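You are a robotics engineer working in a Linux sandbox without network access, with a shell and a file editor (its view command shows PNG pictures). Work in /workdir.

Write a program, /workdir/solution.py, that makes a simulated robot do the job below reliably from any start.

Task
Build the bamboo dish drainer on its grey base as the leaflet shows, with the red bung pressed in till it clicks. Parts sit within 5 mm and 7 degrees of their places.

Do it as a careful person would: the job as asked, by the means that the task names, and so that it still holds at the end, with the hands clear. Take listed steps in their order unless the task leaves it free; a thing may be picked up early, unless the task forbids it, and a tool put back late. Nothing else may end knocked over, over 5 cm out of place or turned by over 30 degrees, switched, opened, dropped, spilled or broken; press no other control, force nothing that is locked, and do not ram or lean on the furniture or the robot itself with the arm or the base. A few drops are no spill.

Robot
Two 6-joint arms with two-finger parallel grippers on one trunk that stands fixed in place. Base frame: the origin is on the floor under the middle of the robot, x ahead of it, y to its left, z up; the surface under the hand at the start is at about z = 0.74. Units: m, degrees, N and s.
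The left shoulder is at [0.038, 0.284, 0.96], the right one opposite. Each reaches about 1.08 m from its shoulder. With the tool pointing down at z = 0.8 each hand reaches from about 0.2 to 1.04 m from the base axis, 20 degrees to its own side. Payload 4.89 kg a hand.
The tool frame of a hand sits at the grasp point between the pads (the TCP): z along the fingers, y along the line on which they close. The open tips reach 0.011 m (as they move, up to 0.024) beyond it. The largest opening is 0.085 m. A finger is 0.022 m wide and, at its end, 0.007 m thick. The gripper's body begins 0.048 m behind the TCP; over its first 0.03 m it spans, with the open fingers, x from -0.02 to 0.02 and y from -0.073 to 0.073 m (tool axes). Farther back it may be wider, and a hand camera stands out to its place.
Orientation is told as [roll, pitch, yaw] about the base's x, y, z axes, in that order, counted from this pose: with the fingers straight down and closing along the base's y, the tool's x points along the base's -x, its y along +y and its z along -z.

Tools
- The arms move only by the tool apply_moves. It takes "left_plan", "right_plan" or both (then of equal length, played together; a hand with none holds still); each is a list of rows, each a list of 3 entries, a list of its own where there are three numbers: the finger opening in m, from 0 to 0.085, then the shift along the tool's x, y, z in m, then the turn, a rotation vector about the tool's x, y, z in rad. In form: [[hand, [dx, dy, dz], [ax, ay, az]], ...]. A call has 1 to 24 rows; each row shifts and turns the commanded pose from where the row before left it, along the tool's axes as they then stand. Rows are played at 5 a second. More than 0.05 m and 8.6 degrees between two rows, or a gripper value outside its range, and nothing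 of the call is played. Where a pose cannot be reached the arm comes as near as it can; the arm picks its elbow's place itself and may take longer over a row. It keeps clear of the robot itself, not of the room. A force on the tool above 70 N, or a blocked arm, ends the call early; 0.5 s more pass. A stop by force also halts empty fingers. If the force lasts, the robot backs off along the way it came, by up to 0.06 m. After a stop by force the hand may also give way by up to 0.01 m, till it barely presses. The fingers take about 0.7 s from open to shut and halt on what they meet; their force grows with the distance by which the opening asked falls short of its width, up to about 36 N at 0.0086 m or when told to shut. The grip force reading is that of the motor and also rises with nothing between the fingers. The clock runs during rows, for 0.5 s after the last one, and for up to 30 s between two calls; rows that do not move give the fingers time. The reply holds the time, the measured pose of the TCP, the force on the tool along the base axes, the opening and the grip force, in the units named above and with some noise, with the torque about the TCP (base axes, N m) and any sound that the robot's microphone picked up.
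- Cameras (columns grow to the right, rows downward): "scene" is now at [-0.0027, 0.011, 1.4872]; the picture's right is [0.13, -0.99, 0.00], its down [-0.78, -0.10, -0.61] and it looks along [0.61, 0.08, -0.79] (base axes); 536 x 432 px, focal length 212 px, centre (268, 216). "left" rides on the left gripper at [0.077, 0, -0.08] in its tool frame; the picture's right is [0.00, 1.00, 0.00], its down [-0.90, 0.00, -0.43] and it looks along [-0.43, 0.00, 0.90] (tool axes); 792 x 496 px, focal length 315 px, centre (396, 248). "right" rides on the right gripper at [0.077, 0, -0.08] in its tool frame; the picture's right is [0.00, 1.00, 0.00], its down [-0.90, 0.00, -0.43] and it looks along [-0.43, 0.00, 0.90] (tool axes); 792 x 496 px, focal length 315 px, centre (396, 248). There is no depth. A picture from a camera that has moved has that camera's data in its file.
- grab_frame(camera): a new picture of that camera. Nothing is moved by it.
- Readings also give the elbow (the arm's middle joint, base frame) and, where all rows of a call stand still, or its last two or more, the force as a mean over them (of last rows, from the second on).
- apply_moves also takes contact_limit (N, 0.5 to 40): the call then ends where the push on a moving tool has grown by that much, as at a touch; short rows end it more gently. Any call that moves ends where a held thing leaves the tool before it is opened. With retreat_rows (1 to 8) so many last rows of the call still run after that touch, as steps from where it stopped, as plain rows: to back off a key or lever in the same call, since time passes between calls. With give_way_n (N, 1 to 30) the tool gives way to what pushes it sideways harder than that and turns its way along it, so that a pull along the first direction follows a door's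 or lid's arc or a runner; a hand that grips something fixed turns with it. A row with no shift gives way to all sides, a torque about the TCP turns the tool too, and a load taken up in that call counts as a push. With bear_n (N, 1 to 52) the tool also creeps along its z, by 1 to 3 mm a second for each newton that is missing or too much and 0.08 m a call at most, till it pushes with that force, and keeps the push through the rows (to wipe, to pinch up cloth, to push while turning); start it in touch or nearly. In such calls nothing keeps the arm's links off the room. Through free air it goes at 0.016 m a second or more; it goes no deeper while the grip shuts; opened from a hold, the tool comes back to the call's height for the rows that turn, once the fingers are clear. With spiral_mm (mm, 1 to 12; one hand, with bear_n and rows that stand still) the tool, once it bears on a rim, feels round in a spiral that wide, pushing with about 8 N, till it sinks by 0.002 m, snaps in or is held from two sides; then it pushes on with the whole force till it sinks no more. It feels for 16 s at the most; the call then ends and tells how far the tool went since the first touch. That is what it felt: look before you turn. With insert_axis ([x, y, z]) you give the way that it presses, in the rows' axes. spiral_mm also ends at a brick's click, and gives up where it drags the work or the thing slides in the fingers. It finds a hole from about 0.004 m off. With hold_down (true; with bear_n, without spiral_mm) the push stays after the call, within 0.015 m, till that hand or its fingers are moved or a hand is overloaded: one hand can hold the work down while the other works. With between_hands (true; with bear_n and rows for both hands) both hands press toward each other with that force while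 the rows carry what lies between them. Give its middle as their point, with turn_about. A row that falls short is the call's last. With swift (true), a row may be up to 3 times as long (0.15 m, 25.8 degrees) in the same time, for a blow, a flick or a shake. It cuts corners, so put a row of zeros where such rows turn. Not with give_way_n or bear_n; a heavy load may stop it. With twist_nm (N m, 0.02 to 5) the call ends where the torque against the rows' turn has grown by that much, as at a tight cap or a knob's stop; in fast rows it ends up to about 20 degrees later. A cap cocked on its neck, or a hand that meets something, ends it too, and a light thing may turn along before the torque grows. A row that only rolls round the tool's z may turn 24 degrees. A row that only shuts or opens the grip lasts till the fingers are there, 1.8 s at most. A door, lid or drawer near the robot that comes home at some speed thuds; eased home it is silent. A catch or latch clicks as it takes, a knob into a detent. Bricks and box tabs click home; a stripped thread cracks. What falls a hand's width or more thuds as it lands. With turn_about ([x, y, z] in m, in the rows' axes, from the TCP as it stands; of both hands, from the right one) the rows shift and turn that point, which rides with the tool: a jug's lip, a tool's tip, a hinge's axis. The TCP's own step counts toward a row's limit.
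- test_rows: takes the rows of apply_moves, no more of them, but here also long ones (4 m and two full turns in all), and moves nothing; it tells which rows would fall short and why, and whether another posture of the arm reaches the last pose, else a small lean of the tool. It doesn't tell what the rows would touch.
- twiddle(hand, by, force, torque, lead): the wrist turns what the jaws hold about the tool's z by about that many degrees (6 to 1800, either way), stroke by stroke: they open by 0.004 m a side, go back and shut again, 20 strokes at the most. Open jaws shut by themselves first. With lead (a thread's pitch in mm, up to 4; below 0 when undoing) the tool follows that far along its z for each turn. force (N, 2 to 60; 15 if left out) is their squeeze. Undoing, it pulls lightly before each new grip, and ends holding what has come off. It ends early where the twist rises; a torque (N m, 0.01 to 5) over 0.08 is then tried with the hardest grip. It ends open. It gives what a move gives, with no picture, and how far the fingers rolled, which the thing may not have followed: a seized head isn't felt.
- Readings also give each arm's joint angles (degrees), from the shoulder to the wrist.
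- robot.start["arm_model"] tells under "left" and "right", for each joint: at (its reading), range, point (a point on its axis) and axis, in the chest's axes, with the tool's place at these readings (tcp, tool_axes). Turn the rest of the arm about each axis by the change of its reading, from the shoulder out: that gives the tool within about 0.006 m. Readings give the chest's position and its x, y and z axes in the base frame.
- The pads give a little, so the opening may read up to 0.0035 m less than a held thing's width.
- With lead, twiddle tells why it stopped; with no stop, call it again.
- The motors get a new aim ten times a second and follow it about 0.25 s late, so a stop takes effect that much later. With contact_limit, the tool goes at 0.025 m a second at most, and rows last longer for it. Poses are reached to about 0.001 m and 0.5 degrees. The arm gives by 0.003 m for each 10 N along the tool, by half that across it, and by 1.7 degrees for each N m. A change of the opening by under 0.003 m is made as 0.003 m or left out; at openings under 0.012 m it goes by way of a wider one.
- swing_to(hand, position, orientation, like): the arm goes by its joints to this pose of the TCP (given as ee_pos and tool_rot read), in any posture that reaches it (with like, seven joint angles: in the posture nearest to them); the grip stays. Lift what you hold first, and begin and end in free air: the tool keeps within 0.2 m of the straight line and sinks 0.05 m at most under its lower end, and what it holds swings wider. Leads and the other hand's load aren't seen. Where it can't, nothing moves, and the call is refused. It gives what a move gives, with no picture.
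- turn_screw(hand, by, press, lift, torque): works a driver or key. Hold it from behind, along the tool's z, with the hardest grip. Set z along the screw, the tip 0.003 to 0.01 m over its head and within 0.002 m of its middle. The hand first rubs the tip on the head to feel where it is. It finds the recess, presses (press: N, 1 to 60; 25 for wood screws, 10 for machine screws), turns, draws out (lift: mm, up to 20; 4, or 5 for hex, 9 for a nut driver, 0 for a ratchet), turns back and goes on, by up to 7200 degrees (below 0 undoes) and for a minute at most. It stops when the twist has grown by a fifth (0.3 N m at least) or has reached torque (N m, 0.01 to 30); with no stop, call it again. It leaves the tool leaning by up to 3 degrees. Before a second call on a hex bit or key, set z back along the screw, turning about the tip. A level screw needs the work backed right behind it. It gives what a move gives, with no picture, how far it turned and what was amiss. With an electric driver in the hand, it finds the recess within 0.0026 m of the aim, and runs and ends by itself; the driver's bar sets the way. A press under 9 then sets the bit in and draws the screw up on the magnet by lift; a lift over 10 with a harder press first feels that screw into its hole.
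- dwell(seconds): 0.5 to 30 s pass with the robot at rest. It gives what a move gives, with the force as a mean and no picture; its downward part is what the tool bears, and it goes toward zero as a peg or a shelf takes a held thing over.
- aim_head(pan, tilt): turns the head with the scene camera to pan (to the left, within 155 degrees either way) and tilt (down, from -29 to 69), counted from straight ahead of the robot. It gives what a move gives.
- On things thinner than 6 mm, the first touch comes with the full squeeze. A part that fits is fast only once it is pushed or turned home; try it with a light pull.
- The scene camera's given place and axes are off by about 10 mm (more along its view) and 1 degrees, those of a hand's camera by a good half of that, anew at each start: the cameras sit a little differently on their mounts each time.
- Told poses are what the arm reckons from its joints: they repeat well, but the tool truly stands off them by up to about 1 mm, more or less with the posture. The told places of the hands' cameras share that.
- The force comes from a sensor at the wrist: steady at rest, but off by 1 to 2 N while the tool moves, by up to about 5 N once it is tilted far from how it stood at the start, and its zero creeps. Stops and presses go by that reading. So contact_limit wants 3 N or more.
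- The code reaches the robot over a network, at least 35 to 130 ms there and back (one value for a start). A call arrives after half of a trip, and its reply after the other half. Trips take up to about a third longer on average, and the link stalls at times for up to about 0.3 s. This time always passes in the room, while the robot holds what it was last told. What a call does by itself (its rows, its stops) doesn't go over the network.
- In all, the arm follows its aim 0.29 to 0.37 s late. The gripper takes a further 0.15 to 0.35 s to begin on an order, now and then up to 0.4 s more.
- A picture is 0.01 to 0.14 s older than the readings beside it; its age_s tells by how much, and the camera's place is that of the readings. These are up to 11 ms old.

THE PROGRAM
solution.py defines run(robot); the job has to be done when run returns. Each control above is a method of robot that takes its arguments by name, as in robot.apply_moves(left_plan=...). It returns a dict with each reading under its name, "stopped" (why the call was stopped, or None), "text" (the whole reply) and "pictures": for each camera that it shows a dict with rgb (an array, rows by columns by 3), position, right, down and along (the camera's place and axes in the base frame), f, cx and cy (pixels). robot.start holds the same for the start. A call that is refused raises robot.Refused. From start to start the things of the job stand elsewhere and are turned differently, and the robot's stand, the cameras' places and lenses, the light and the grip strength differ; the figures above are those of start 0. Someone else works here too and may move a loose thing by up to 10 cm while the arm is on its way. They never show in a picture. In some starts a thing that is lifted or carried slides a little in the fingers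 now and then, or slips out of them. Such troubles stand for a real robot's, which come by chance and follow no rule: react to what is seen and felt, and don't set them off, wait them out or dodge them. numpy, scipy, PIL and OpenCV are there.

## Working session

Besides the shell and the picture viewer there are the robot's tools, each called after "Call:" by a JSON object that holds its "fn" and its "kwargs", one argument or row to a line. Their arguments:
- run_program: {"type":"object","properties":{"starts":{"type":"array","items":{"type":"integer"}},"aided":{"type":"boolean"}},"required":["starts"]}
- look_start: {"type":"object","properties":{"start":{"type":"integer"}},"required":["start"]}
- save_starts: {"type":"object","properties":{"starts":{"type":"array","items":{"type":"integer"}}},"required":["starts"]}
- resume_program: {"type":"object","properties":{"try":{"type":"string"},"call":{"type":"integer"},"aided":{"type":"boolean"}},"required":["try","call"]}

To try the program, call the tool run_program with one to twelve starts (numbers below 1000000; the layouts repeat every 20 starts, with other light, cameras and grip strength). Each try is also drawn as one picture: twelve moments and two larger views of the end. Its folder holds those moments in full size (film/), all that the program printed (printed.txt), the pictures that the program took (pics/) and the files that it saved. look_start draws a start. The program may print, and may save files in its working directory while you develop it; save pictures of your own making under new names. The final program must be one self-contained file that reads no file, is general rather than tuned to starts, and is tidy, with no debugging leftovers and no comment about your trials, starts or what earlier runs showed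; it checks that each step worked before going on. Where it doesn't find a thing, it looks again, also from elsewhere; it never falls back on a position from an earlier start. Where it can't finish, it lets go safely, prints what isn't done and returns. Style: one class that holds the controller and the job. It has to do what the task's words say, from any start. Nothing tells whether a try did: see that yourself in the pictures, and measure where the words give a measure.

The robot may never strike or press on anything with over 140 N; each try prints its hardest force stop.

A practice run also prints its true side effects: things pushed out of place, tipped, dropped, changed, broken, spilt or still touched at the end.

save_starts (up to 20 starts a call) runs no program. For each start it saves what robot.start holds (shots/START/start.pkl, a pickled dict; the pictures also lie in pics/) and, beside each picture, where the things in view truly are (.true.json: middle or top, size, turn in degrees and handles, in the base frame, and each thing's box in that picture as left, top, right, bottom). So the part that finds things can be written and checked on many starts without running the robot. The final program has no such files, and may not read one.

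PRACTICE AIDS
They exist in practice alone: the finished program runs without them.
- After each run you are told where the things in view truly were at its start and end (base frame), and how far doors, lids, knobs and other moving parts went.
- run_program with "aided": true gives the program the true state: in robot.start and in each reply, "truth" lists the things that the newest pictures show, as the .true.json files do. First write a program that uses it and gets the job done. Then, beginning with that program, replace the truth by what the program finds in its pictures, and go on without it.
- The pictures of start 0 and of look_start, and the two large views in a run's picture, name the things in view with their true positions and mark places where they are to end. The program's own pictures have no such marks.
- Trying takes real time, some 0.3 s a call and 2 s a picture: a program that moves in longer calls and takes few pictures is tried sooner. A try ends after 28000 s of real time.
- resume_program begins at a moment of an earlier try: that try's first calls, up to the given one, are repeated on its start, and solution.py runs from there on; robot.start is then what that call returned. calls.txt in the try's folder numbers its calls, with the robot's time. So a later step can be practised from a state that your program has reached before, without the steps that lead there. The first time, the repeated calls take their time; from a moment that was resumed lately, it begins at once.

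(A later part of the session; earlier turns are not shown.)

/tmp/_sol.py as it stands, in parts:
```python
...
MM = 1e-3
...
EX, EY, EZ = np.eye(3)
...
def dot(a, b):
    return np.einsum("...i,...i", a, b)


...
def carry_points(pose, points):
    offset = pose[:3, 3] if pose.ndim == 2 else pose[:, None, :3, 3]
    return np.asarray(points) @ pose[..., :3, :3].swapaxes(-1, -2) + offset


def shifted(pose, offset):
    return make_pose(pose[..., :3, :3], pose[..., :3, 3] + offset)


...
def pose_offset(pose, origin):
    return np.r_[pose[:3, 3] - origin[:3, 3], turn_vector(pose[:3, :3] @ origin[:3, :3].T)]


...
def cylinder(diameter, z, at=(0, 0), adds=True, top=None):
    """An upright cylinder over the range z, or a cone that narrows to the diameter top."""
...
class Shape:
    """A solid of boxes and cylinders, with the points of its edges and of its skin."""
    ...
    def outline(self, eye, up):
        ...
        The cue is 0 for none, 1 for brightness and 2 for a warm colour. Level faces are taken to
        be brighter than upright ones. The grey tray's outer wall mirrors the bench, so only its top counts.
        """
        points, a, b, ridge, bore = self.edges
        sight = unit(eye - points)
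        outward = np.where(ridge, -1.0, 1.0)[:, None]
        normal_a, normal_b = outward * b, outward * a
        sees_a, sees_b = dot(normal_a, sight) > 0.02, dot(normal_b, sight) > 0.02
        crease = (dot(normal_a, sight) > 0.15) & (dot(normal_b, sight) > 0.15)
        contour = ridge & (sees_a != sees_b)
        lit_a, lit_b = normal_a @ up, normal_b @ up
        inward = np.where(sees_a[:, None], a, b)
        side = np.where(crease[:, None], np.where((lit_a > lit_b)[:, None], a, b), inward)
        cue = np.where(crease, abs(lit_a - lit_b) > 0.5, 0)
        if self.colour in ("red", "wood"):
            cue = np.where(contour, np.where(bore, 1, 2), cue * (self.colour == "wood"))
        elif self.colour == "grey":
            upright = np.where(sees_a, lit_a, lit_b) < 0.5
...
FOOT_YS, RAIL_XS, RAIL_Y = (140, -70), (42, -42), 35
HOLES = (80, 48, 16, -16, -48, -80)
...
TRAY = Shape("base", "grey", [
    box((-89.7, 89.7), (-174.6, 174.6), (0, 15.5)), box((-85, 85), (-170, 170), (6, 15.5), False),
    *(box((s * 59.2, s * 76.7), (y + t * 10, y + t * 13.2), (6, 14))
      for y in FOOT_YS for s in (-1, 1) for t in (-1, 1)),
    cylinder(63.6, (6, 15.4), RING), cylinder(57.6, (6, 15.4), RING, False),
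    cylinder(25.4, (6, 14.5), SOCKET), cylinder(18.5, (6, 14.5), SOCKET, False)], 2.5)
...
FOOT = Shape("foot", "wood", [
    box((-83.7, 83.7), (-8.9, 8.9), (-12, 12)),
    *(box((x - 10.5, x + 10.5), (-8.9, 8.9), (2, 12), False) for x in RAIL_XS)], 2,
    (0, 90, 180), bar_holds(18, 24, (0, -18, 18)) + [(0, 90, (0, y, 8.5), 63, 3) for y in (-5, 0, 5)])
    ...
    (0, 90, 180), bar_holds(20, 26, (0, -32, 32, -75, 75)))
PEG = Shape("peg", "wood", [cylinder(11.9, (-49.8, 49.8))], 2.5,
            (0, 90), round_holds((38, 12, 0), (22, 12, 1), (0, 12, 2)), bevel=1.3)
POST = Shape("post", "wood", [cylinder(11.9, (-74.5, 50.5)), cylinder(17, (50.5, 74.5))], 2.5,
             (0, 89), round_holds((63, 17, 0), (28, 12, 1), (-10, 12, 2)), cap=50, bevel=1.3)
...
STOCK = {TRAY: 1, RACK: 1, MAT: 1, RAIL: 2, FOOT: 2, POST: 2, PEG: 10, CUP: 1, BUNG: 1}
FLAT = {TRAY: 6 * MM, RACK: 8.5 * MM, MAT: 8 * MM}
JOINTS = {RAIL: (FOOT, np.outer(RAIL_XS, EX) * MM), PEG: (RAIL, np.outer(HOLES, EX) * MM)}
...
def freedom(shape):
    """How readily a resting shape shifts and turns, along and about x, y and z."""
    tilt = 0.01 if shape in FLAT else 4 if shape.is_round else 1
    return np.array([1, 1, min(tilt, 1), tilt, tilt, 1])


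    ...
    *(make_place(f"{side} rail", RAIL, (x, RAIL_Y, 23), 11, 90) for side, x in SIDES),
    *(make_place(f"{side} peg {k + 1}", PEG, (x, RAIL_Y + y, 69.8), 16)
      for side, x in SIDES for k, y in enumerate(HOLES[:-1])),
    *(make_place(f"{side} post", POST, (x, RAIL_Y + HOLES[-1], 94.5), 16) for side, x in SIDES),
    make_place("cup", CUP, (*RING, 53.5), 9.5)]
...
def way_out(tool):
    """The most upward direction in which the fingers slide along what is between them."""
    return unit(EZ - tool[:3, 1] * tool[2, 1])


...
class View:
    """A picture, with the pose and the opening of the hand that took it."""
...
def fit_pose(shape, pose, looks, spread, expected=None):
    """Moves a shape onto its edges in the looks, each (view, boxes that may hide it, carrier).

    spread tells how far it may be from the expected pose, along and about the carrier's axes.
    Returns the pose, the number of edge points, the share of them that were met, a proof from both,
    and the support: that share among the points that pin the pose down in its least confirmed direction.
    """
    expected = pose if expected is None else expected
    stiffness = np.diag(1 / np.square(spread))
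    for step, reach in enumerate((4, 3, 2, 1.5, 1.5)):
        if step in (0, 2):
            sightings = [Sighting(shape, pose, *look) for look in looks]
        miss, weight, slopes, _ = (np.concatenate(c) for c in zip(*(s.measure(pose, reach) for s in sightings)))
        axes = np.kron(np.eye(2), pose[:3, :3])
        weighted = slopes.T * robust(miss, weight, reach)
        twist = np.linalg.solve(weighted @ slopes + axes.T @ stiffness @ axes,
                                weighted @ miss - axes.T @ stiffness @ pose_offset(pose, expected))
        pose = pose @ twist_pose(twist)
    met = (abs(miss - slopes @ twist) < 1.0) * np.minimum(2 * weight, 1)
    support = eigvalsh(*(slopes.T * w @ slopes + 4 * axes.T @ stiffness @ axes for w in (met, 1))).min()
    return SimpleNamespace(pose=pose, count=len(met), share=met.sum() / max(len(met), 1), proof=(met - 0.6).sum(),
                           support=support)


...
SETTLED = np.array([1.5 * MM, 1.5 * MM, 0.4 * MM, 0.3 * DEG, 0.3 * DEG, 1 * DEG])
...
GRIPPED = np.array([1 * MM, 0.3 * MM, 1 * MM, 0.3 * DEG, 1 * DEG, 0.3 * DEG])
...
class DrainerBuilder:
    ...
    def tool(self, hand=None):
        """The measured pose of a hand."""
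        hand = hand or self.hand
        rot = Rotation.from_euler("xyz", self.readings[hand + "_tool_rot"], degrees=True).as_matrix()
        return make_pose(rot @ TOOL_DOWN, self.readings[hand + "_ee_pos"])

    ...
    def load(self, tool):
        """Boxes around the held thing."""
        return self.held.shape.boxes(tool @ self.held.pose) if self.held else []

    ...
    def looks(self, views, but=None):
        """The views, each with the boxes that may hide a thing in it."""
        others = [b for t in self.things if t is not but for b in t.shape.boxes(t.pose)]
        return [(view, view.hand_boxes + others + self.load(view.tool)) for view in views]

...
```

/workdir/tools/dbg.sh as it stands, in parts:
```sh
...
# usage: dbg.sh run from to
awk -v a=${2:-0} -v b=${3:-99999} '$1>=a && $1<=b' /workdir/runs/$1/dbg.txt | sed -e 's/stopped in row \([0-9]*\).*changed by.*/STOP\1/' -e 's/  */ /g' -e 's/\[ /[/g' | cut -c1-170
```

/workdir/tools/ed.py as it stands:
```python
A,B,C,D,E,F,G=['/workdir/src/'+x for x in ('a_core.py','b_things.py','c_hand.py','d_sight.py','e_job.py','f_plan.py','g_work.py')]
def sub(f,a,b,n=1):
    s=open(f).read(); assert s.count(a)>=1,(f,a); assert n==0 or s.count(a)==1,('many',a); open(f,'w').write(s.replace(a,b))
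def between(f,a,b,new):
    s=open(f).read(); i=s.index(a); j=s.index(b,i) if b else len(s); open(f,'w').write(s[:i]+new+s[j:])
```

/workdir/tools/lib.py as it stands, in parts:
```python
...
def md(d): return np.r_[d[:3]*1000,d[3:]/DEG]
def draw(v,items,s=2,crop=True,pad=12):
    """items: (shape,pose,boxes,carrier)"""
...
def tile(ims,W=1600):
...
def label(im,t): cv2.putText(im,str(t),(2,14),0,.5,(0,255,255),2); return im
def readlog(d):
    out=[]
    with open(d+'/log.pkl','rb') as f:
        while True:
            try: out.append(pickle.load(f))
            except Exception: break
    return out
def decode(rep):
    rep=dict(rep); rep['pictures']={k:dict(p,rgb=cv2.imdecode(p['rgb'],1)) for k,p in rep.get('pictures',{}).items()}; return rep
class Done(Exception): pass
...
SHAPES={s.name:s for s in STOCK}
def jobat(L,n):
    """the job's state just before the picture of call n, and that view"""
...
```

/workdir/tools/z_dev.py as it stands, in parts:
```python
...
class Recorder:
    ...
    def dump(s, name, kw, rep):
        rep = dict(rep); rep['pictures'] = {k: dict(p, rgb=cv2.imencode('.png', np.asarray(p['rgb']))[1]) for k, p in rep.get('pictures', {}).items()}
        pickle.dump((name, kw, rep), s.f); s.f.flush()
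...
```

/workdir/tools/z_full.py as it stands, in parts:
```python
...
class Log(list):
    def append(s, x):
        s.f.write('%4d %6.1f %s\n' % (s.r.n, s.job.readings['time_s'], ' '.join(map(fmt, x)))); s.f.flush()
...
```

```bash
cd /workdir && cat > /tmp/a.py <<'E'
exec(open('/workdir/tools/lib.py').read())
L=readlog('runs/012_start10'); ims=[]
for n in (83,174):
    job,v=jobat(L,n); t=job.tray; lk=job.looks([v],t)
    f=fit_pose(TRAY,t.pose,lk,SETTLED*freedom(TRAY)); print(f.share,f.support,md(pose_offset(f.pose,job.bench)))
    ims.append(draw(v,[(TRAY,f.pose,lk[0][1],np.eye(4))]+[(FOOT,x.pose,job.looks([v],x)[0][1],np.eye(4)) for x in job.things if x.shape is FOOT],s=2,crop=False))
cv2.imwrite('v/b.png',np.vstack(ims)[::1])
E
python3 /tmp/a.py
```

```text
0.7953879829444769 0.3667327511633548 [-0.47  1.63 -0.   -0.    0.   -0.07]
0.7375667769188168 0.6760801459577006 [-0.6   3.53 -0.   -0.    0.   -0.07]
```

View /workdir/v/b.png

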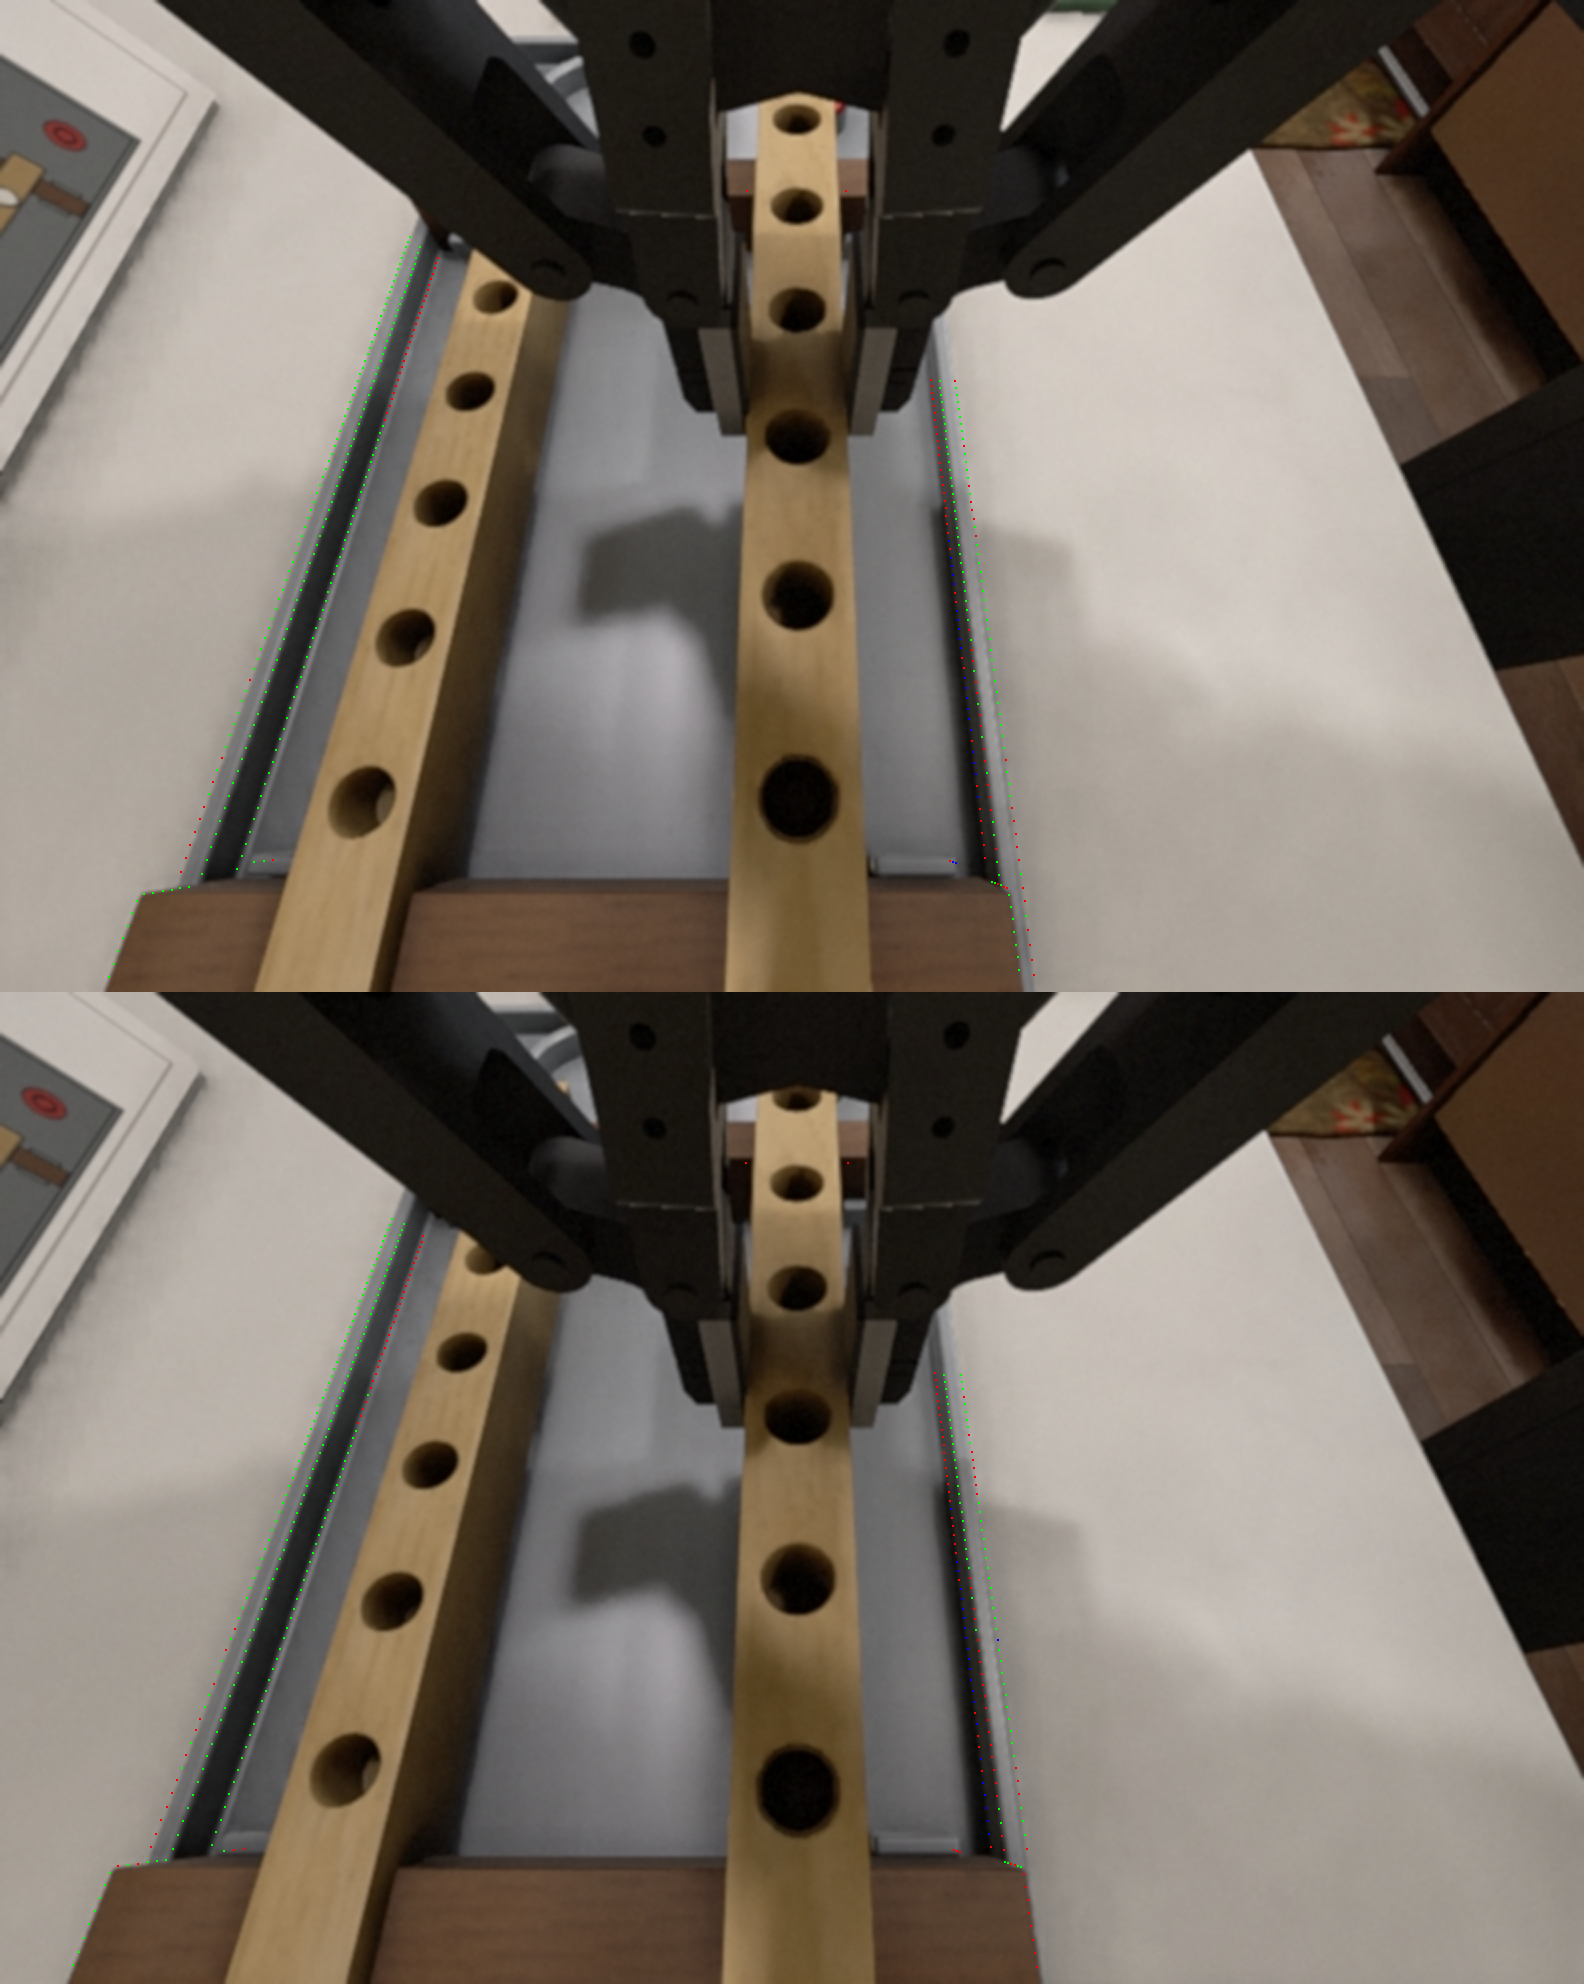

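```bash
cd /workdir && cat /tmp/bv.py; cat > tools/gripset.py <<'E'
exec(open('/workdir/tools/lib.py').read())
out=[]
for d in sorted(glob.glob('runs/01[0-9]_start*')):
    L=readlog(d); last=None
    lines=[l.split() for l in open(d+'/dbg.txt')]
    prev=None
    for l in lines:
        if l[2]=='plan': prev='first'
        if l[2]=='grip':
            n=int(l[0]); rep=L[n][2]
            if 'snap' not in rep or not rep['snap']['held']: continue
            job,v=jobat(L,n)
            out.append(dict(run=d[5:].replace('_start','s'),n=n,first=prev=='first',shape=job.held.shape.name,pose=job.held.pose,pic=rep['pictures'][job.hand],mount=v.mount,hand=v.hand,tool=v.tool,gap=v.gap)); prev=None
pickle.dump(out,open('/tmp/gripset.pkl','wb')); print(len(out), collections.Counter((o['shape'],o['first']) for o in out))
E
OMP_NUM_THREADS=1 python3 tools/gripset.py
```

```text
exec(open('/workdir/tools/lib.py').read())
G=[];E=[]
for d in sorted(glob.glob('runs/011_*')):
    L=readlog(d); prev=None
    for n in range(len(L)):
        if L[n][0]!='grab_frame' or 'snap' not in L[n][2]: continue
        sn=L[n][2]['snap']; h=sn['held']
        if h and h[0] in('peg',) and prev is None:
            job,v=jobat(L,n); G.append((h[0],job.held.pose,v))
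        if prev and prev[0]=='peg' and not h:
            job,v=jobat(L,n); t=job.things[-1]; E.append((job.at_rest(t),job.looks([v],t)))
        prev=h
for KK in (0,.25,.5,1):
  for c,half in ((1.2,50),(1.5,50),):
    S=Shape("peg","wood",[cylinder(11.9,(-half,half))],2.5,bevel=c)
    R=[]
    for a,p,v in G:
            f=fit_pose(S,p,[(v,v.hand_boxes,v.tool)],GRIPPED)
            tip=np.array([0,0,S.low[2] if (v.tool@p)[2,2]>0 else S.high[2]])
            dv=v.tool[:3,:3]@(carry_points(f.pose,tip)-carry_points(p,tip)); ex=unit(v.tool[:3,0]*(1,1,0))
            R.append((f.share,f.support,dv@ex*1000,dv@v.tool[:3,1]*1000,dv[2]*1000))
    R=np.array(R); print(KK,c,half,len(R),'mean',R.mean(0),'sd',R.std(0),'min sup',np.sort(R[:,1])[:3])
    R=[]
    for p,lk in E:
        f=fit_pose(S,p,lk,SETTLED*freedom(S)); v=lk[0][0]; ex=unit(v.tool[:3,0]*(1,1,0)); dv=(f.pose-p)[:3,3]
        R.append((f.share,f.support,dv@ex*1000,dv@v.tool[:3,1]*1000,dv[2]*1000))
    R=np.array(R); print('    left',len(R),'mean',R.mean(0),'sd',R.std(0),'min sup',np.sort(R[:,1])[:3])
449 Counter({('peg', True): 195, ('peg', False): 67, ('foot', True): 45, ('rail', True): 42, ('post', True): 32, ('bung', True): 24, ('rail', False): 22, ('cup', True): 17, ('bung', False): 2, ('post', False): 2, ('cup', False): 1})
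```

```bash
cd /workdir && cat >> tools/lib.py <<'E'
def gripset():
    G=pickle.load(open('/tmp/gripset.pkl','rb'))
    for g in G:
        g['v']=View(dict(g['pic'],rgb=cv2.imdecode(g['pic']['rgb'],1)),g['mount'],g['hand'],g['tool'],g['gap'])
    return G
E
cat > /tmp/a.py <<'E'
exec(open('/workdir/tools/lib.py').read())
G=[g for g in pickle.load(open('/tmp/gripset.pkl','rb')) if g['shape'] in('peg','post') and g['first']]
ims=[]
for g in G[::24]:
    v=View(dict(g['pic'],rgb=cv2.imdecode(g['pic']['rgb'],1)),g['mount'],g['hand'],g['tool'],g['gap'])
    S=SHAPES[g['shape']]; f=fit_pose(S,g['pose'],[(v,v.hand_boxes,v.tool)],GRIPPED)
    ims.append(label(draw(v,[(S,f.pose,v.hand_boxes,v.tool)],s=3,pad=14),g['run']+':%d'%g['n']))
    print(g['run'],g['n'],f.share,f.support,md(pose_offset(f.pose,g['pose'])))
cv2.imwrite('v/b.png',tile(ims,1900))
E
python3 /tmp/a.py
```

```text
010s19 98 0.8943772662180406 0.8586644251561535 [-0.15 -0.03 -0.87  0.02  0.13 -0.01]
010s4 100 0.8401535042989868 0.802061153748765 [-0.61 -0.17 -0.7   0.15 -0.41  0.  ]
011s0 179 0.8094892649332036 0.7107389176715962 [ 0.2   0.03 -0.52  0.    0.36 -0.  ]
011s12 122 0.8562397286179245 0.3237526905313607 [-1.06  0.04 -0.62 -0.   -0.09  0.  ]
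011s17 115 0.8806117083101286 0.4042608763561569 [-0.56  0.01 -0.67 -0.03  0.49  0.01]
011s7 125 0.9296826110643053 0.8641061701032009 [-0.29  0.09 -0.69 -0.08 -0.05 -0.  ]
012s11 95 0.8319933662420818 0.49140707633942593 [ 0.31 -0.21 -0.24  0.2  -0.21 -0.05]
012s13 305 1.0 0.9999999999999993 [ 0.18 -0.13 -0.28 -0.    0.09 -0.16]
012s16 128 0.8131865636872319 0.7076017145952336 [-0.08  0.02 -0.6   0.05 -0.35  0.  ]
012s3 179 0.7805647024192178 0.6830137792732044 [-0.34  0.14 -0.38  0.03 -0.28  0.  ]
```

View /workdir/v/b.png

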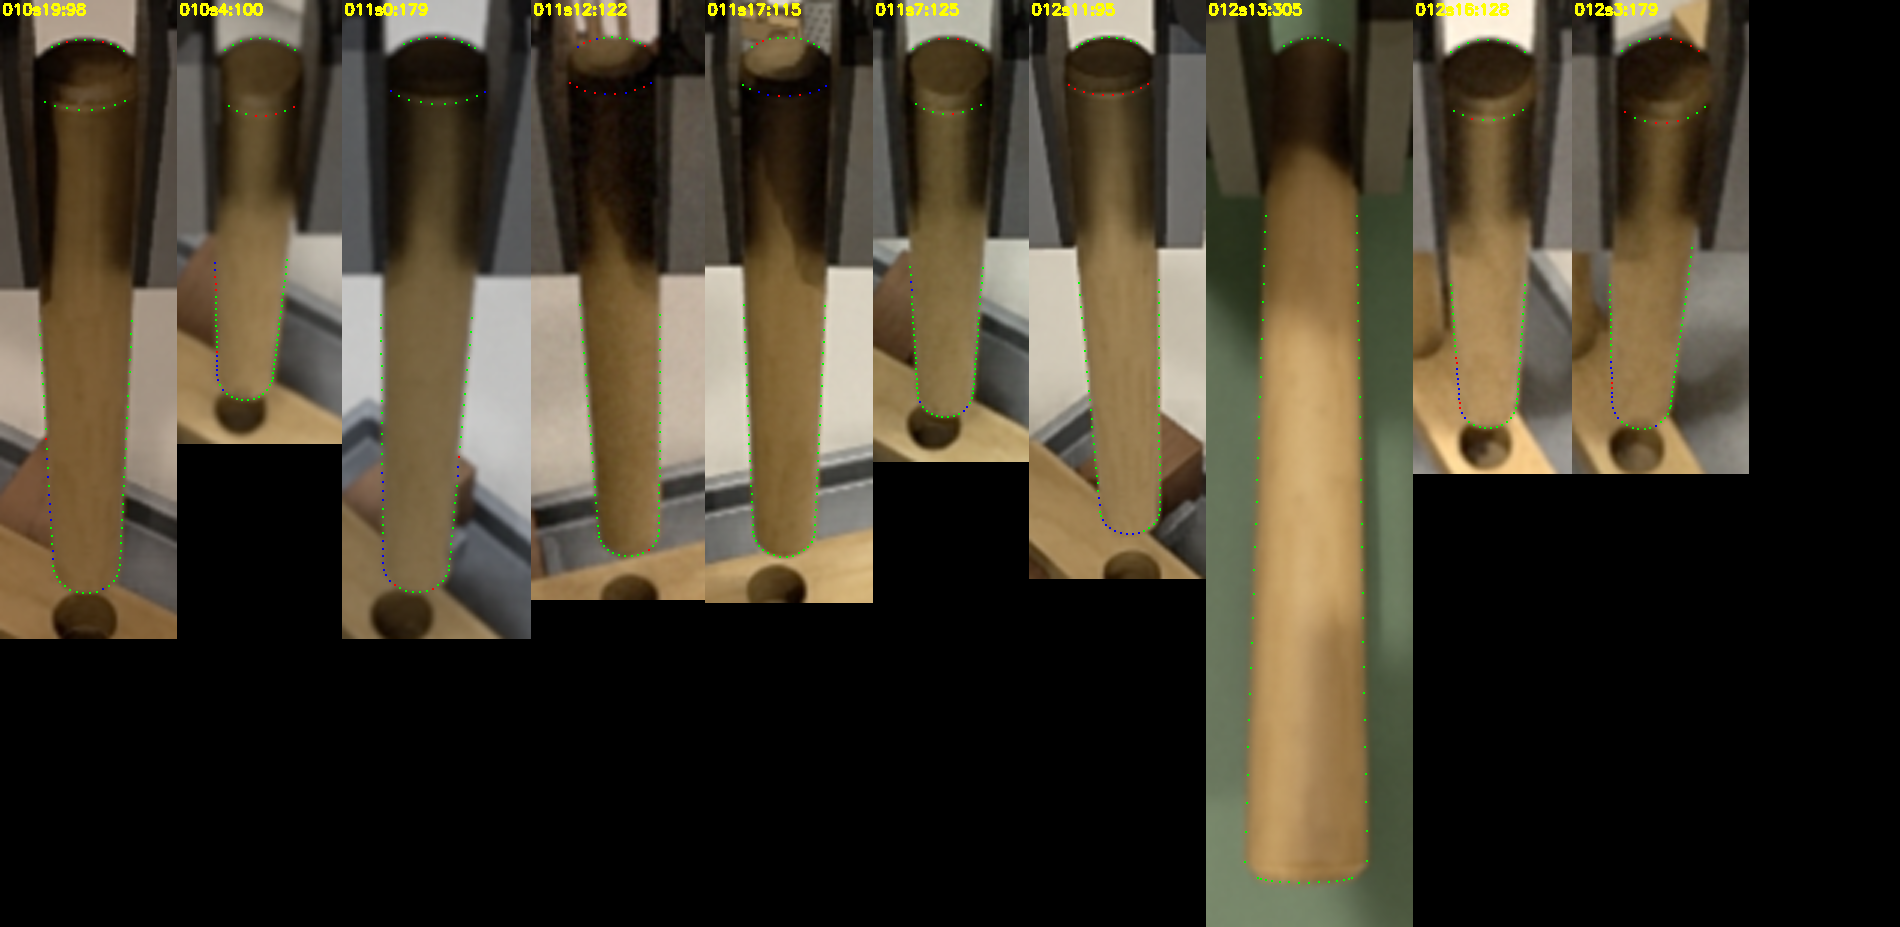

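```bash
cd /workdir && python3 - <<'E'
exec(open('tools/ed.py').read())
sub(A,"""        crease = (dot(normal_a, sight) > 0.15) & (dot(normal_b, sight) > 0.15)
""","""        crease = (dot(normal_a, sight) > 0.15) & (dot(normal_b, sight) > 0.15) & (self.bevel == 0)
""")
E
cat > /tmp/a.py <<'E'
exec(open('/workdir/tools/lib.py').read())
G=[g for g in gripset() if g['shape']=='peg' and g['first']]
for half,c in ((50,1.0),(50,1.3),(50,1.6),(50,2.0)):
    S=Shape("peg","wood",[cylinder(11.9,(-half,half))],2.5,bevel=c); R=[]
    for g in G:
        v=g['v']; p=g['pose']
        if abs(p[2,2])<.9: continue
        p=shifted(p,-.7*MM*EZ)
        f=fit_pose(S,p,[(v,v.hand_boxes,v.tool)],GRIPPED)
        tip=np.array([0,0,S.low[2] if (v.tool@p)[2,2]>0 else S.high[2]])
        R.append((f.share,f.support,*(1000*(carry_points(f.pose,tip)-carry_points(p,tip))),*(1000*(carry_points(f.pose,-tip)-carry_points(p,-tip)))))
    R=np.array(R); print(half,c,len(R),'med',np.median(R,0),'sd',R.std(0),'\n   min share',np.sort(R[:,0])[:8],'sup',np.sort(R[:,1])[:8])
E
OMP_NUM_THREADS=1 python3 /tmp/a.py
```

```text
50 1.0 185 med [ 0.84  0.74 -0.25 -0.01  0.01  0.18  0.03  0.02] sd [0.06 0.14 0.42 0.17 0.26 0.36 0.05 0.23] 
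   min share [0.63 0.65 0.66 0.66 0.7  0.71 0.72 0.73] sup [0.05 0.2  0.28 0.31 0.34 0.36 0.37 0.39]
50 1.3 185 med [ 0.84  0.74 -0.11 -0.01 -0.1  -0.02  0.03 -0.08] sd [0.06 0.14 0.4  0.17 0.24 0.35 0.05 0.23] 
   min share [0.64 0.66 0.66 0.67 0.7  0.72 0.72 0.73] sup [0.14 0.25 0.31 0.34 0.35 0.37 0.37 0.37]
50 1.6 185 med [ 0.85  0.74  0.02 -0.   -0.19 -0.2   0.03 -0.19] sd [0.06 0.12 0.4  0.17 0.24 0.34 0.05 0.23] 
   min share [0.64 0.67 0.67 0.68 0.7  0.71 0.71 0.73] sup [0.2  0.26 0.31 0.33 0.41 0.42 0.42 0.42]
50 2.0 185 med [ 0.84  0.74  0.24 -0.   -0.34 -0.46  0.02 -0.31] sd [0.06 0.12 0.41 0.17 0.23 0.34 0.05 0.24] 
   min share [0.64 0.67 0.67 0.68 0.7  0.71 0.71 0.73] sup [0.22 0.26 0.28 0.36 0.36 0.4  0.46 0.46]
```

```bash
cd /workdir && python3 - <<'E'
exec(open('tools/ed.py').read())
sub(B,'cylinder(11.9, (-49.8, 49.8))','cylinder(11.9, (-50, 50))')
sub(B,'(x, RAIL_Y + y, 69.8)','(x, RAIL_Y + y, 70)')
sub(B,'RACK: 8.5 * MM','RACK: 8.8 * MM')
E
grep -h -A12 '"post' shots/0/pics/*scene*.true.json | head -40
cat > /tmp/a.py <<'E'
exec(open('/workdir/tools/lib.py').read())
G=[g for g in gripset() if g['shape']=='post' and g['first']]
for lo,c0,hi,dz in ((-74.5,50.5,74.5,0),(-74.2,50.5,74.2,0),(-74,50,74,0),(-74,52,74,0),(-74.5,50.5,74.5,-.3)):
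    S=Shape("post", "wood", [cylinder(11.9, (lo, c0)), cylinder(17, (c0, hi))], 2.5,(0, 89), cap=50, bevel=1.3); R=[]
    for g in G:
        v=g['v']; p=g['pose']
        p=shifted(p,dz*MM*EZ)
        f=fit_pose(S,p,[(v,v.hand_boxes,v.tool)],GRIPPED)
        tip=np.array([0,0,S.low[2]])
        R.append((f.share,f.support,*(1000*(carry_points(f.pose,tip)-carry_points(p,tip))),*(1000*(carry_points(f.pose,-tip)-carry_points(p,-tip)))))
    R=np.array(R); print(lo,c0,hi,len(R),'med',np.median(R,0),'sd',R.std(0),'\n   min share',np.sort(R[:,0])[:8],'sup',np.sort(R[:,1])[:8])
ims=[]
for g in G[::3]:
    v=g['v']; f=fit_pose(POST,g['pose'],[(v,v.hand_boxes,v.tool)],GRIPPED)
    ims.append(label(draw(v,[(POST,f.pose,v.hand_boxes,v.tool)],s=3,pad=22),g['run']+':%d'%g['n']))
cv2.imwrite('v/b.png',tile(ims[:8],1900))
E
OMP_NUM_THREADS=1 python3 /tmp/a.py
```

```text
-74.5 50.5 74.5 32 med [ 0.89  0.78 -0.14 -0.01 -0.07  0.07  0.02 -0.07] sd [0.04 0.06 0.61 0.36 0.18 0.27 0.07 0.21] 
   min share [0.84 0.85 0.85 0.86 0.87 0.87 0.87 0.87] sup [0.72 0.72 0.73 0.73 0.74 0.74 0.74 0.75]
-74.2 50.5 74.2 32 med [ 0.89  0.79 -0.07  0.   -0.05  0.05  0.02 -0.05] sd [0.04 0.05 0.61 0.36 0.18 0.26 0.07 0.22] 
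   min share [0.84 0.84 0.85 0.86 0.87 0.87 0.87 0.87] sup [0.72 0.72 0.73 0.73 0.74 0.74 0.75 0.76]
-74 50 74 32 med [ 0.89  0.79  0.04  0.01 -0.15 -0.23  0.02 -0.15] sd [0.04 0.06 0.62 0.36 0.17 0.27 0.07 0.22] 
   min share [0.84 0.84 0.85 0.86 0.87 0.87 0.87 0.87] sup [0.7  0.72 0.72 0.73 0.74 0.74 0.74 0.76]
-74 52 74 32 med [ 0.89  0.78 -0.15  0.    0.29  0.82  0.03  0.3 ] sd [0.04 0.06 0.62 0.36 0.22 0.26 0.06 0.21] 
   min share [0.84 0.84 0.84 0.86 0.87 0.87 0.87 0.87] sup [0.72 0.72 0.72 0.73 0.73 0.73 0.74 0.75]
-74.5 50.5 74.5 32 med [ 0.89  0.78 -0.09  0.    0.02  0.21  0.03  0.02] sd [0.04 0.06 0.6  0.36 0.18 0.26 0.06 0.21] 
   min share [0.84 0.84 0.84 0.86 0.86 0.87 0.87 0.87] sup [0.72 0.72 0.73 0.73 0.73 0.73 0.73 0.76]
```

View /workdir/v/b.png

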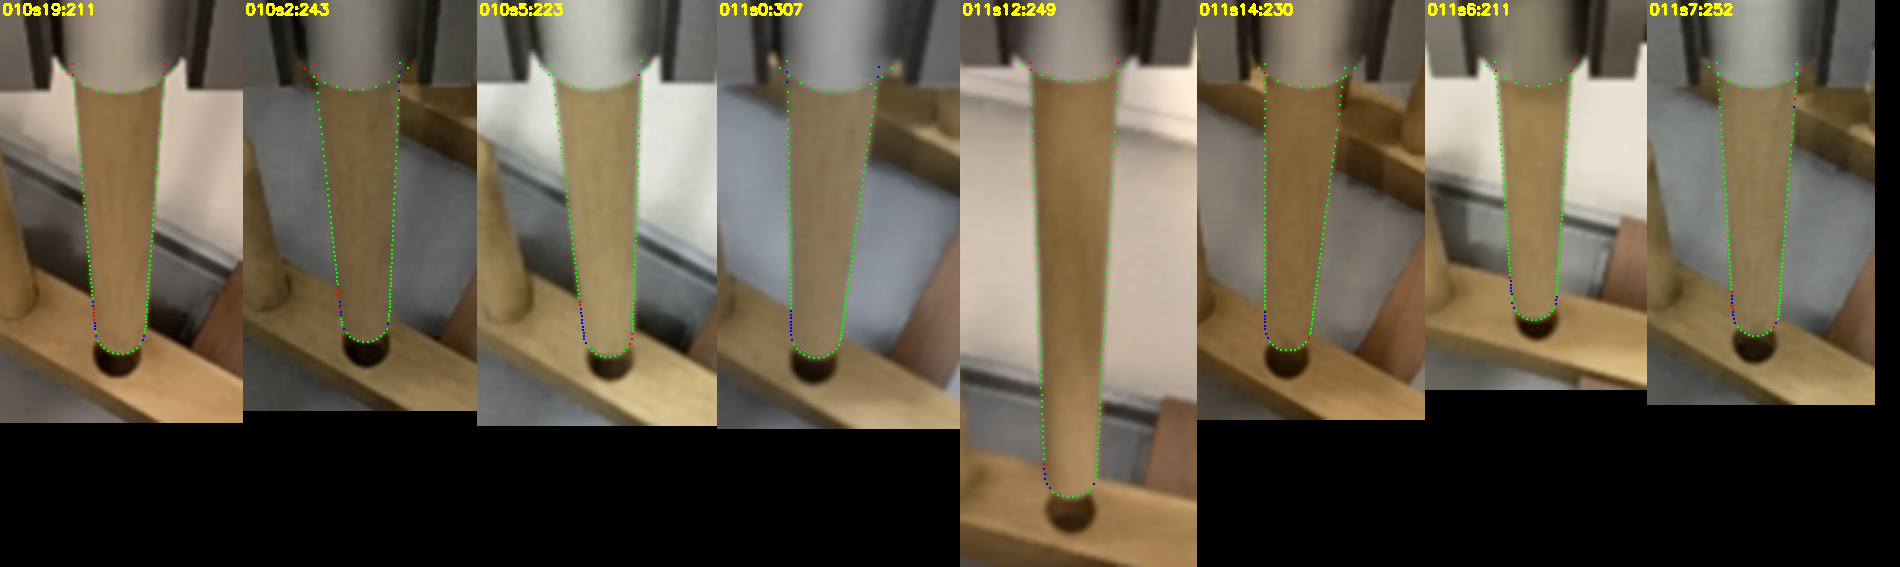

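```bash
cd /workdir && python3 - <<'E'
exec(open('tools/ed.py').read())
sub(B,'[cylinder(11.9, (-74.5, 50.5)), cylinder(17, (50.5, 74.5))]','[cylinder(11.9, (-74.2, 50.5)), cylinder(17, (50.5, 74.2))]')
sub(B,'RAIL_Y + HOLES[-1], 94.5)','RAIL_Y + HOLES[-1], 94.2)')
sub(D,"""    return SimpleNamespace(pose=pose, count=len(met), share=met.sum() / max(len(met), 1), proof=(met - 0.6).sum(),
                           support=support)""","""    return SimpleNamespace(pose=pose, count=len(met), share=met.sum() / max(len(met), 1), proof=(met - 0.6).sum(),
                           support=support, strain=np.square(pose_offset(pose, expected) / spread).sum())""")
E
cat > /tmp/a.py <<'E'
exec(open('/workdir/tools/lib.py').read())
part=int(sys.argv[1])
G=[g for g in gripset() if g['first']][part::2]
out=[]
for g in G:
    v=g['v']; S=SHAPES[g['shape']]; p=g['pose']; lk=[(v,v.hand_boxes,v.tool)]
    down=-way_out(v.tool)@v.tool[:3,:3]
    if S is PEG and abs((v.tool@p)[2,2])>.9: p=shifted(p,-.7*MM*down)
    fits={s:fit_pose(S,shifted(p,s*MM*down),lk,GRIPPED) for s in np.arange(-8,12.1,1)}
    out.append(dict(run=g['run'],n=g['n'],shape=g['shape'],pose=p,tool=v.tool,fits={s:vars(f) for s,f in fits.items()}))
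pickle.dump(out,open('/tmp/slides%d.pkl'%part,'wb'))
E
export OMP_NUM_THREADS=1; time (python3 /tmp/a.py 0 & python3 /tmp/a.py 1; wait)
```

```text
real	1m22.796s
user	0m29.684s
sys	0m34.352s
```

```bash
cd /workdir && cat > /tmp/b.py <<'E'
exec(open('/workdir/tools/lib.py').read())
D=pickle.load(open('/tmp/slides0.pkl','rb'))+pickle.load(open('/tmp/slides1.pkl','rb'))
def choose(d,s,m,pen,step):
    c=[(f['proof']-m*f['strain']-(pen if k!=-s else 0),k) for k,f in d['fits'].items() if k>=-s and (k+s)%step==0 and k+s<=12]
    return max(c)[1]
def tip(d,f):
    S=SHAPES[d['shape']]; w=d['tool']@f['pose']; t=np.array([0,0,S.low[2] if w[2,2]>0 else S.high[2]]); return carry_points(w,t)*1000
for m,pen,step in ((0,5,2),(.5,5,2),(1,5,2),(1,3,2),(1,8,2),(2,5,2),(2,8,2),(1,5,1)):
    print('m',m,'pen',pen,'step',step)
    print('  slid at 0:',[(d['run'],d['n'],d['shape'],int(choose(d,0,m,pen,step))) for d in D if choose(d,0,m,pen,step)!=0])
    for sh in ('peg','post'):
        r=[]
        for s in (2,3,4,5,8):
            e=np.array([tip(d,d['fits'][choose(d,s,m,pen,step)])-tip(d,d['fits'][0]) for d in D if d['shape']==sh and choose(d,0,1,5,1)==0])
            lat=np.linalg.norm(e[:,:2],axis=1); r.append('s%d lat>.8 %.2f z>2 %.2f'%(s,(lat>.8).mean(),(abs(e[:,2])>2).mean()))
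        print('  ',sh,' | '.join(r))
E
python3 /tmp/b.py
```

```text
Traceback (most recent call last):
  File "/tmp/b.py", line 2, in <module>
    D=pickle.load(open('/tmp/slides0.pkl','rb'))+pickle.load(open('/tmp/slides1.pkl','rb'))
                  ~~~~^^^^^^^^^^^^^^^^^^^^^^^^^
FileNotFoundError: [Errno 2] No such file or directory: '/tmp/slides0.pkl'
```

```bash
cd /workdir && free -m | head -2; python3 - <<'E'
exec(open('tools/ed.py').read())
between('/workdir/tools/lib.py','def gripset',None,'''def gripset(keep=lambda g: True, part=None):
    G=[g for g in pickle.load(open('/tmp/gripset.pkl','rb')) if keep(g)]
    for g in G if part is None else G[part::2]:
        yield dict(g,v=View(dict(g['pic'],rgb=cv2.imdecode(g['pic']['rgb'],1)),g['mount'],g['hand'],g['tool'],g['gap']))
''')
sub('/tmp/a.py',"[g for g in gripset() if g['first']][part::2]","gripset(lambda g:g['first'],part)")
E
export OMP_NUM_THREADS=1; time (python3 /tmp/a.py 0 & python3 /tmp/a.py 1; wait); python3 /tmp/b.py
```

```text
               total        used        free      shared  buff/cache   available
Mem:            3984         358        3572          13         276        3626
m 0 pen 5 step 2
  slid at 0: [('010s2', 93, 'rail', 4), ('010s4', 36, 'bung', 2), ('011s0', 65, 'foot', 2), ('011s7', 51, 'bung', 2), ('010s2', 81, 'rail', 4), ('011s0', 49, 'bung', 2), ('011s0', 76, 'foot', 4)]
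   peg s2 lat>.8 0.04 z>2 0.07 | s3 lat>.8 0.13 z>2 0.12 | s4 lat>.8 0.18 z>2 0.14 | s5 lat>.8 0.14 z>2 0.09 | s8 lat>.8 0.09 z>2 0.06
   post s2 lat>.8 0.00 z>2 0.00 | s3 lat>.8 0.00 z>2 0.94 | s4 lat>.8 0.03 z>2 0.84 | s5 lat>.8 0.19 z>2 0.72 | s8 lat>.8 0.00 z>2 0.25
m 0.5 pen 5 step 2
  slid at 0: [('010s4', 36, 'bung', 2), ('011s0', 65, 'foot', 2), ('011s7', 51, 'bung', 2), ('011s0', 49, 'bung', 2), ('011s0', 76, 'foot', 6)]
   peg s2 lat>.8 0.03 z>2 0.06 | s3 lat>.8 0.10 z>2 0.11 | s4 lat>.8 0.10 z>2 0.10 | s5 lat>.8 0.10 z>2 0.08 | s8 lat>.8 0.03 z>2 0.03
   post s2 lat>.8 0.00 z>2 0.00 | s3 lat>.8 0.00 z>2 0.94 | s4 lat>.8 0.03 z>2 0.78 | s5 lat>.8 0.12 z>2 0.38 | s8 lat>.8 0.03 z>2 0.06
m 1 pen 5 step 2
  slid at 0: [('010s4', 36, 'bung', 2), ('011s0', 65, 'foot', 2), ('011s7', 51, 'bung', 2), ('011s0', 49, 'bung', 2), ('011s0', 76, 'foot', 6), ('012s10', 83, 'rail', 4)]
   peg s2 lat>.8 0.03 z>2 0.06 | s3 lat>.8 0.11 z>2 0.11 | s4 lat>.8 0.09 z>2 0.09 | s5 lat>.8 0.09 z>2 0.07 | s8 lat>.8 0.02 z>2 0.02
   post s2 lat>.8 0.00 z>2 0.00 | s3 lat>.8 0.00 z>2 0.94 | s4 lat>.8 0.03 z>2 0.72 | s5 lat>.8 0.09 z>2 0.12 | s8 lat>.8 0.03 z>2 0.03
m 1 pen 3 step 2
  slid at 0: [('010s4', 36, 'bung', 2), ('011s0', 65, 'foot', 2), ('011s7', 51, 'bung', 2), ('011s0', 49, 'bung', 2), ('011s0', 76, 'foot', 6), ('011s17', 34, 'bung', 2), ('012s10', 83, 'rail', 4)]
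   peg s2 lat>.8 0.01 z>2 0.03 | s3 lat>.8 0.05 z>2 0.04 | s4 lat>.8 0.03 z>2 0.04 | s5 lat>.8 0.05 z>2 0.03 | s8 lat>.8 0.01 z>2 0.01
   post s2 lat>.8 0.00 z>2 0.00 | s3 lat>.8 0.00 z>2 0.81 | s4 lat>.8 0.00 z>2 0.44 | s5 lat>.8 0.00 z>2 0.00 | s8 lat>.8 0.00 z>2 0.00
m 1 pen 8 step 2
  slid at 0: [('010s4', 36, 'bung', 2), ('011s0', 65, 'foot', 2), ('011s7', 51, 'bung', 2), ('011s0', 76, 'foot', 6), ('012s10', 83, 'rail', 4)]
   peg s2 lat>.8 0.04 z>2 0.09 | s3 lat>.8 0.27 z>2 0.31 | s4 lat>.8 0.25 z>2 0.26 | s5 lat>.8 0.21 z>2 0.18 | s8 lat>.8 0.06 z>2 0.06
   post s2 lat>.8 0.00 z>2 0.00 | s3 lat>.8 0.00 z>2 0.94 | s4 lat>.8 0.03 z>2 0.78 | s5 lat>.8 0.34 z>2 0.38 | s8 lat>.8 0.19 z>2 0.19
m 2 pen 5 step 2
  slid at 0: [('010s4', 36, 'bung', 2), ('011s0', 65, 'foot', 2), ('011s7', 51, 'bung', 2), ('011s0', 76, 'foot', 6), ('012s10', 83, 'rail', 4)]
   peg s2 lat>.8 0.02 z>2 0.04 | s3 lat>.8 0.09 z>2 0.09 | s4 lat>.8 0.06 z>2 0.07 | s5 lat>.8 0.06 z>2 0.05 | s8 lat>.8 0.02 z>2 0.02
   post s2 lat>.8 0.00 z>2 0.00 | s3 lat>.8 0.00 z>2 0.81 | s4 lat>.8 0.03 z>2 0.38 | s5 lat>.8 0.06 z>2 0.06 | s8 lat>.8 0.03 z>2 0.03
m 2 pen 8 step 2
  slid at 0: [('010s4', 36, 'bung', 2), ('011s0', 65, 'foot', 2), ('011s7', 51, 'bung', 2), ('011s0', 76, 'foot', 6), ('012s10', 83, 'rail', 4)]
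   peg s2 lat>.8 0.04 z>2 0.09 | s3 lat>.8 0.28 z>2 0.29 | s4 lat>.8 0.19 z>2 0.20 | s5 lat>.8 0.16 z>2 0.15 | s8 lat>.8 0.03 z>2 0.04
   post s2 lat>.8 0.00 z>2 0.00 | s3 lat>.8 0.00 z>2 0.94 | s4 lat>.8 0.03 z>2 0.69 | s5 lat>.8 0.25 z>2 0.28 | s8 lat>.8 0.12 z>2 0.12
m 1 pen 5 step 1
  slid at 0: [('010s4', 36, 'bung', 2), ('011s0', 65, 'foot', 3), ('011s7', 51, 'bung', 3), ('011s0', 49, 'bung', 2), ('011s0', 76, 'foot', 6), ('012s10', 83, 'rail', 3)]
   peg s2 lat>.8 0.02 z>2 0.05 | s3 lat>.8 0.09 z>2 0.10 | s4 lat>.8 0.09 z>2 0.09 | s5 lat>.8 0.04 z>2 0.04 | s8 lat>.8 0.02 z>2 0.02
   post s2 lat>.8 0.00 z>2 0.00 | s3 lat>.8 0.00 z>2 0.94 | s4 lat>.8 0.03 z>2 0.72 | s5 lat>.8 0.09 z>2 0.12 | s8 lat>.8 0.03 z>2 0.03
real	0m23.061s
user	0m45.002s
sys	0m0.514s
```

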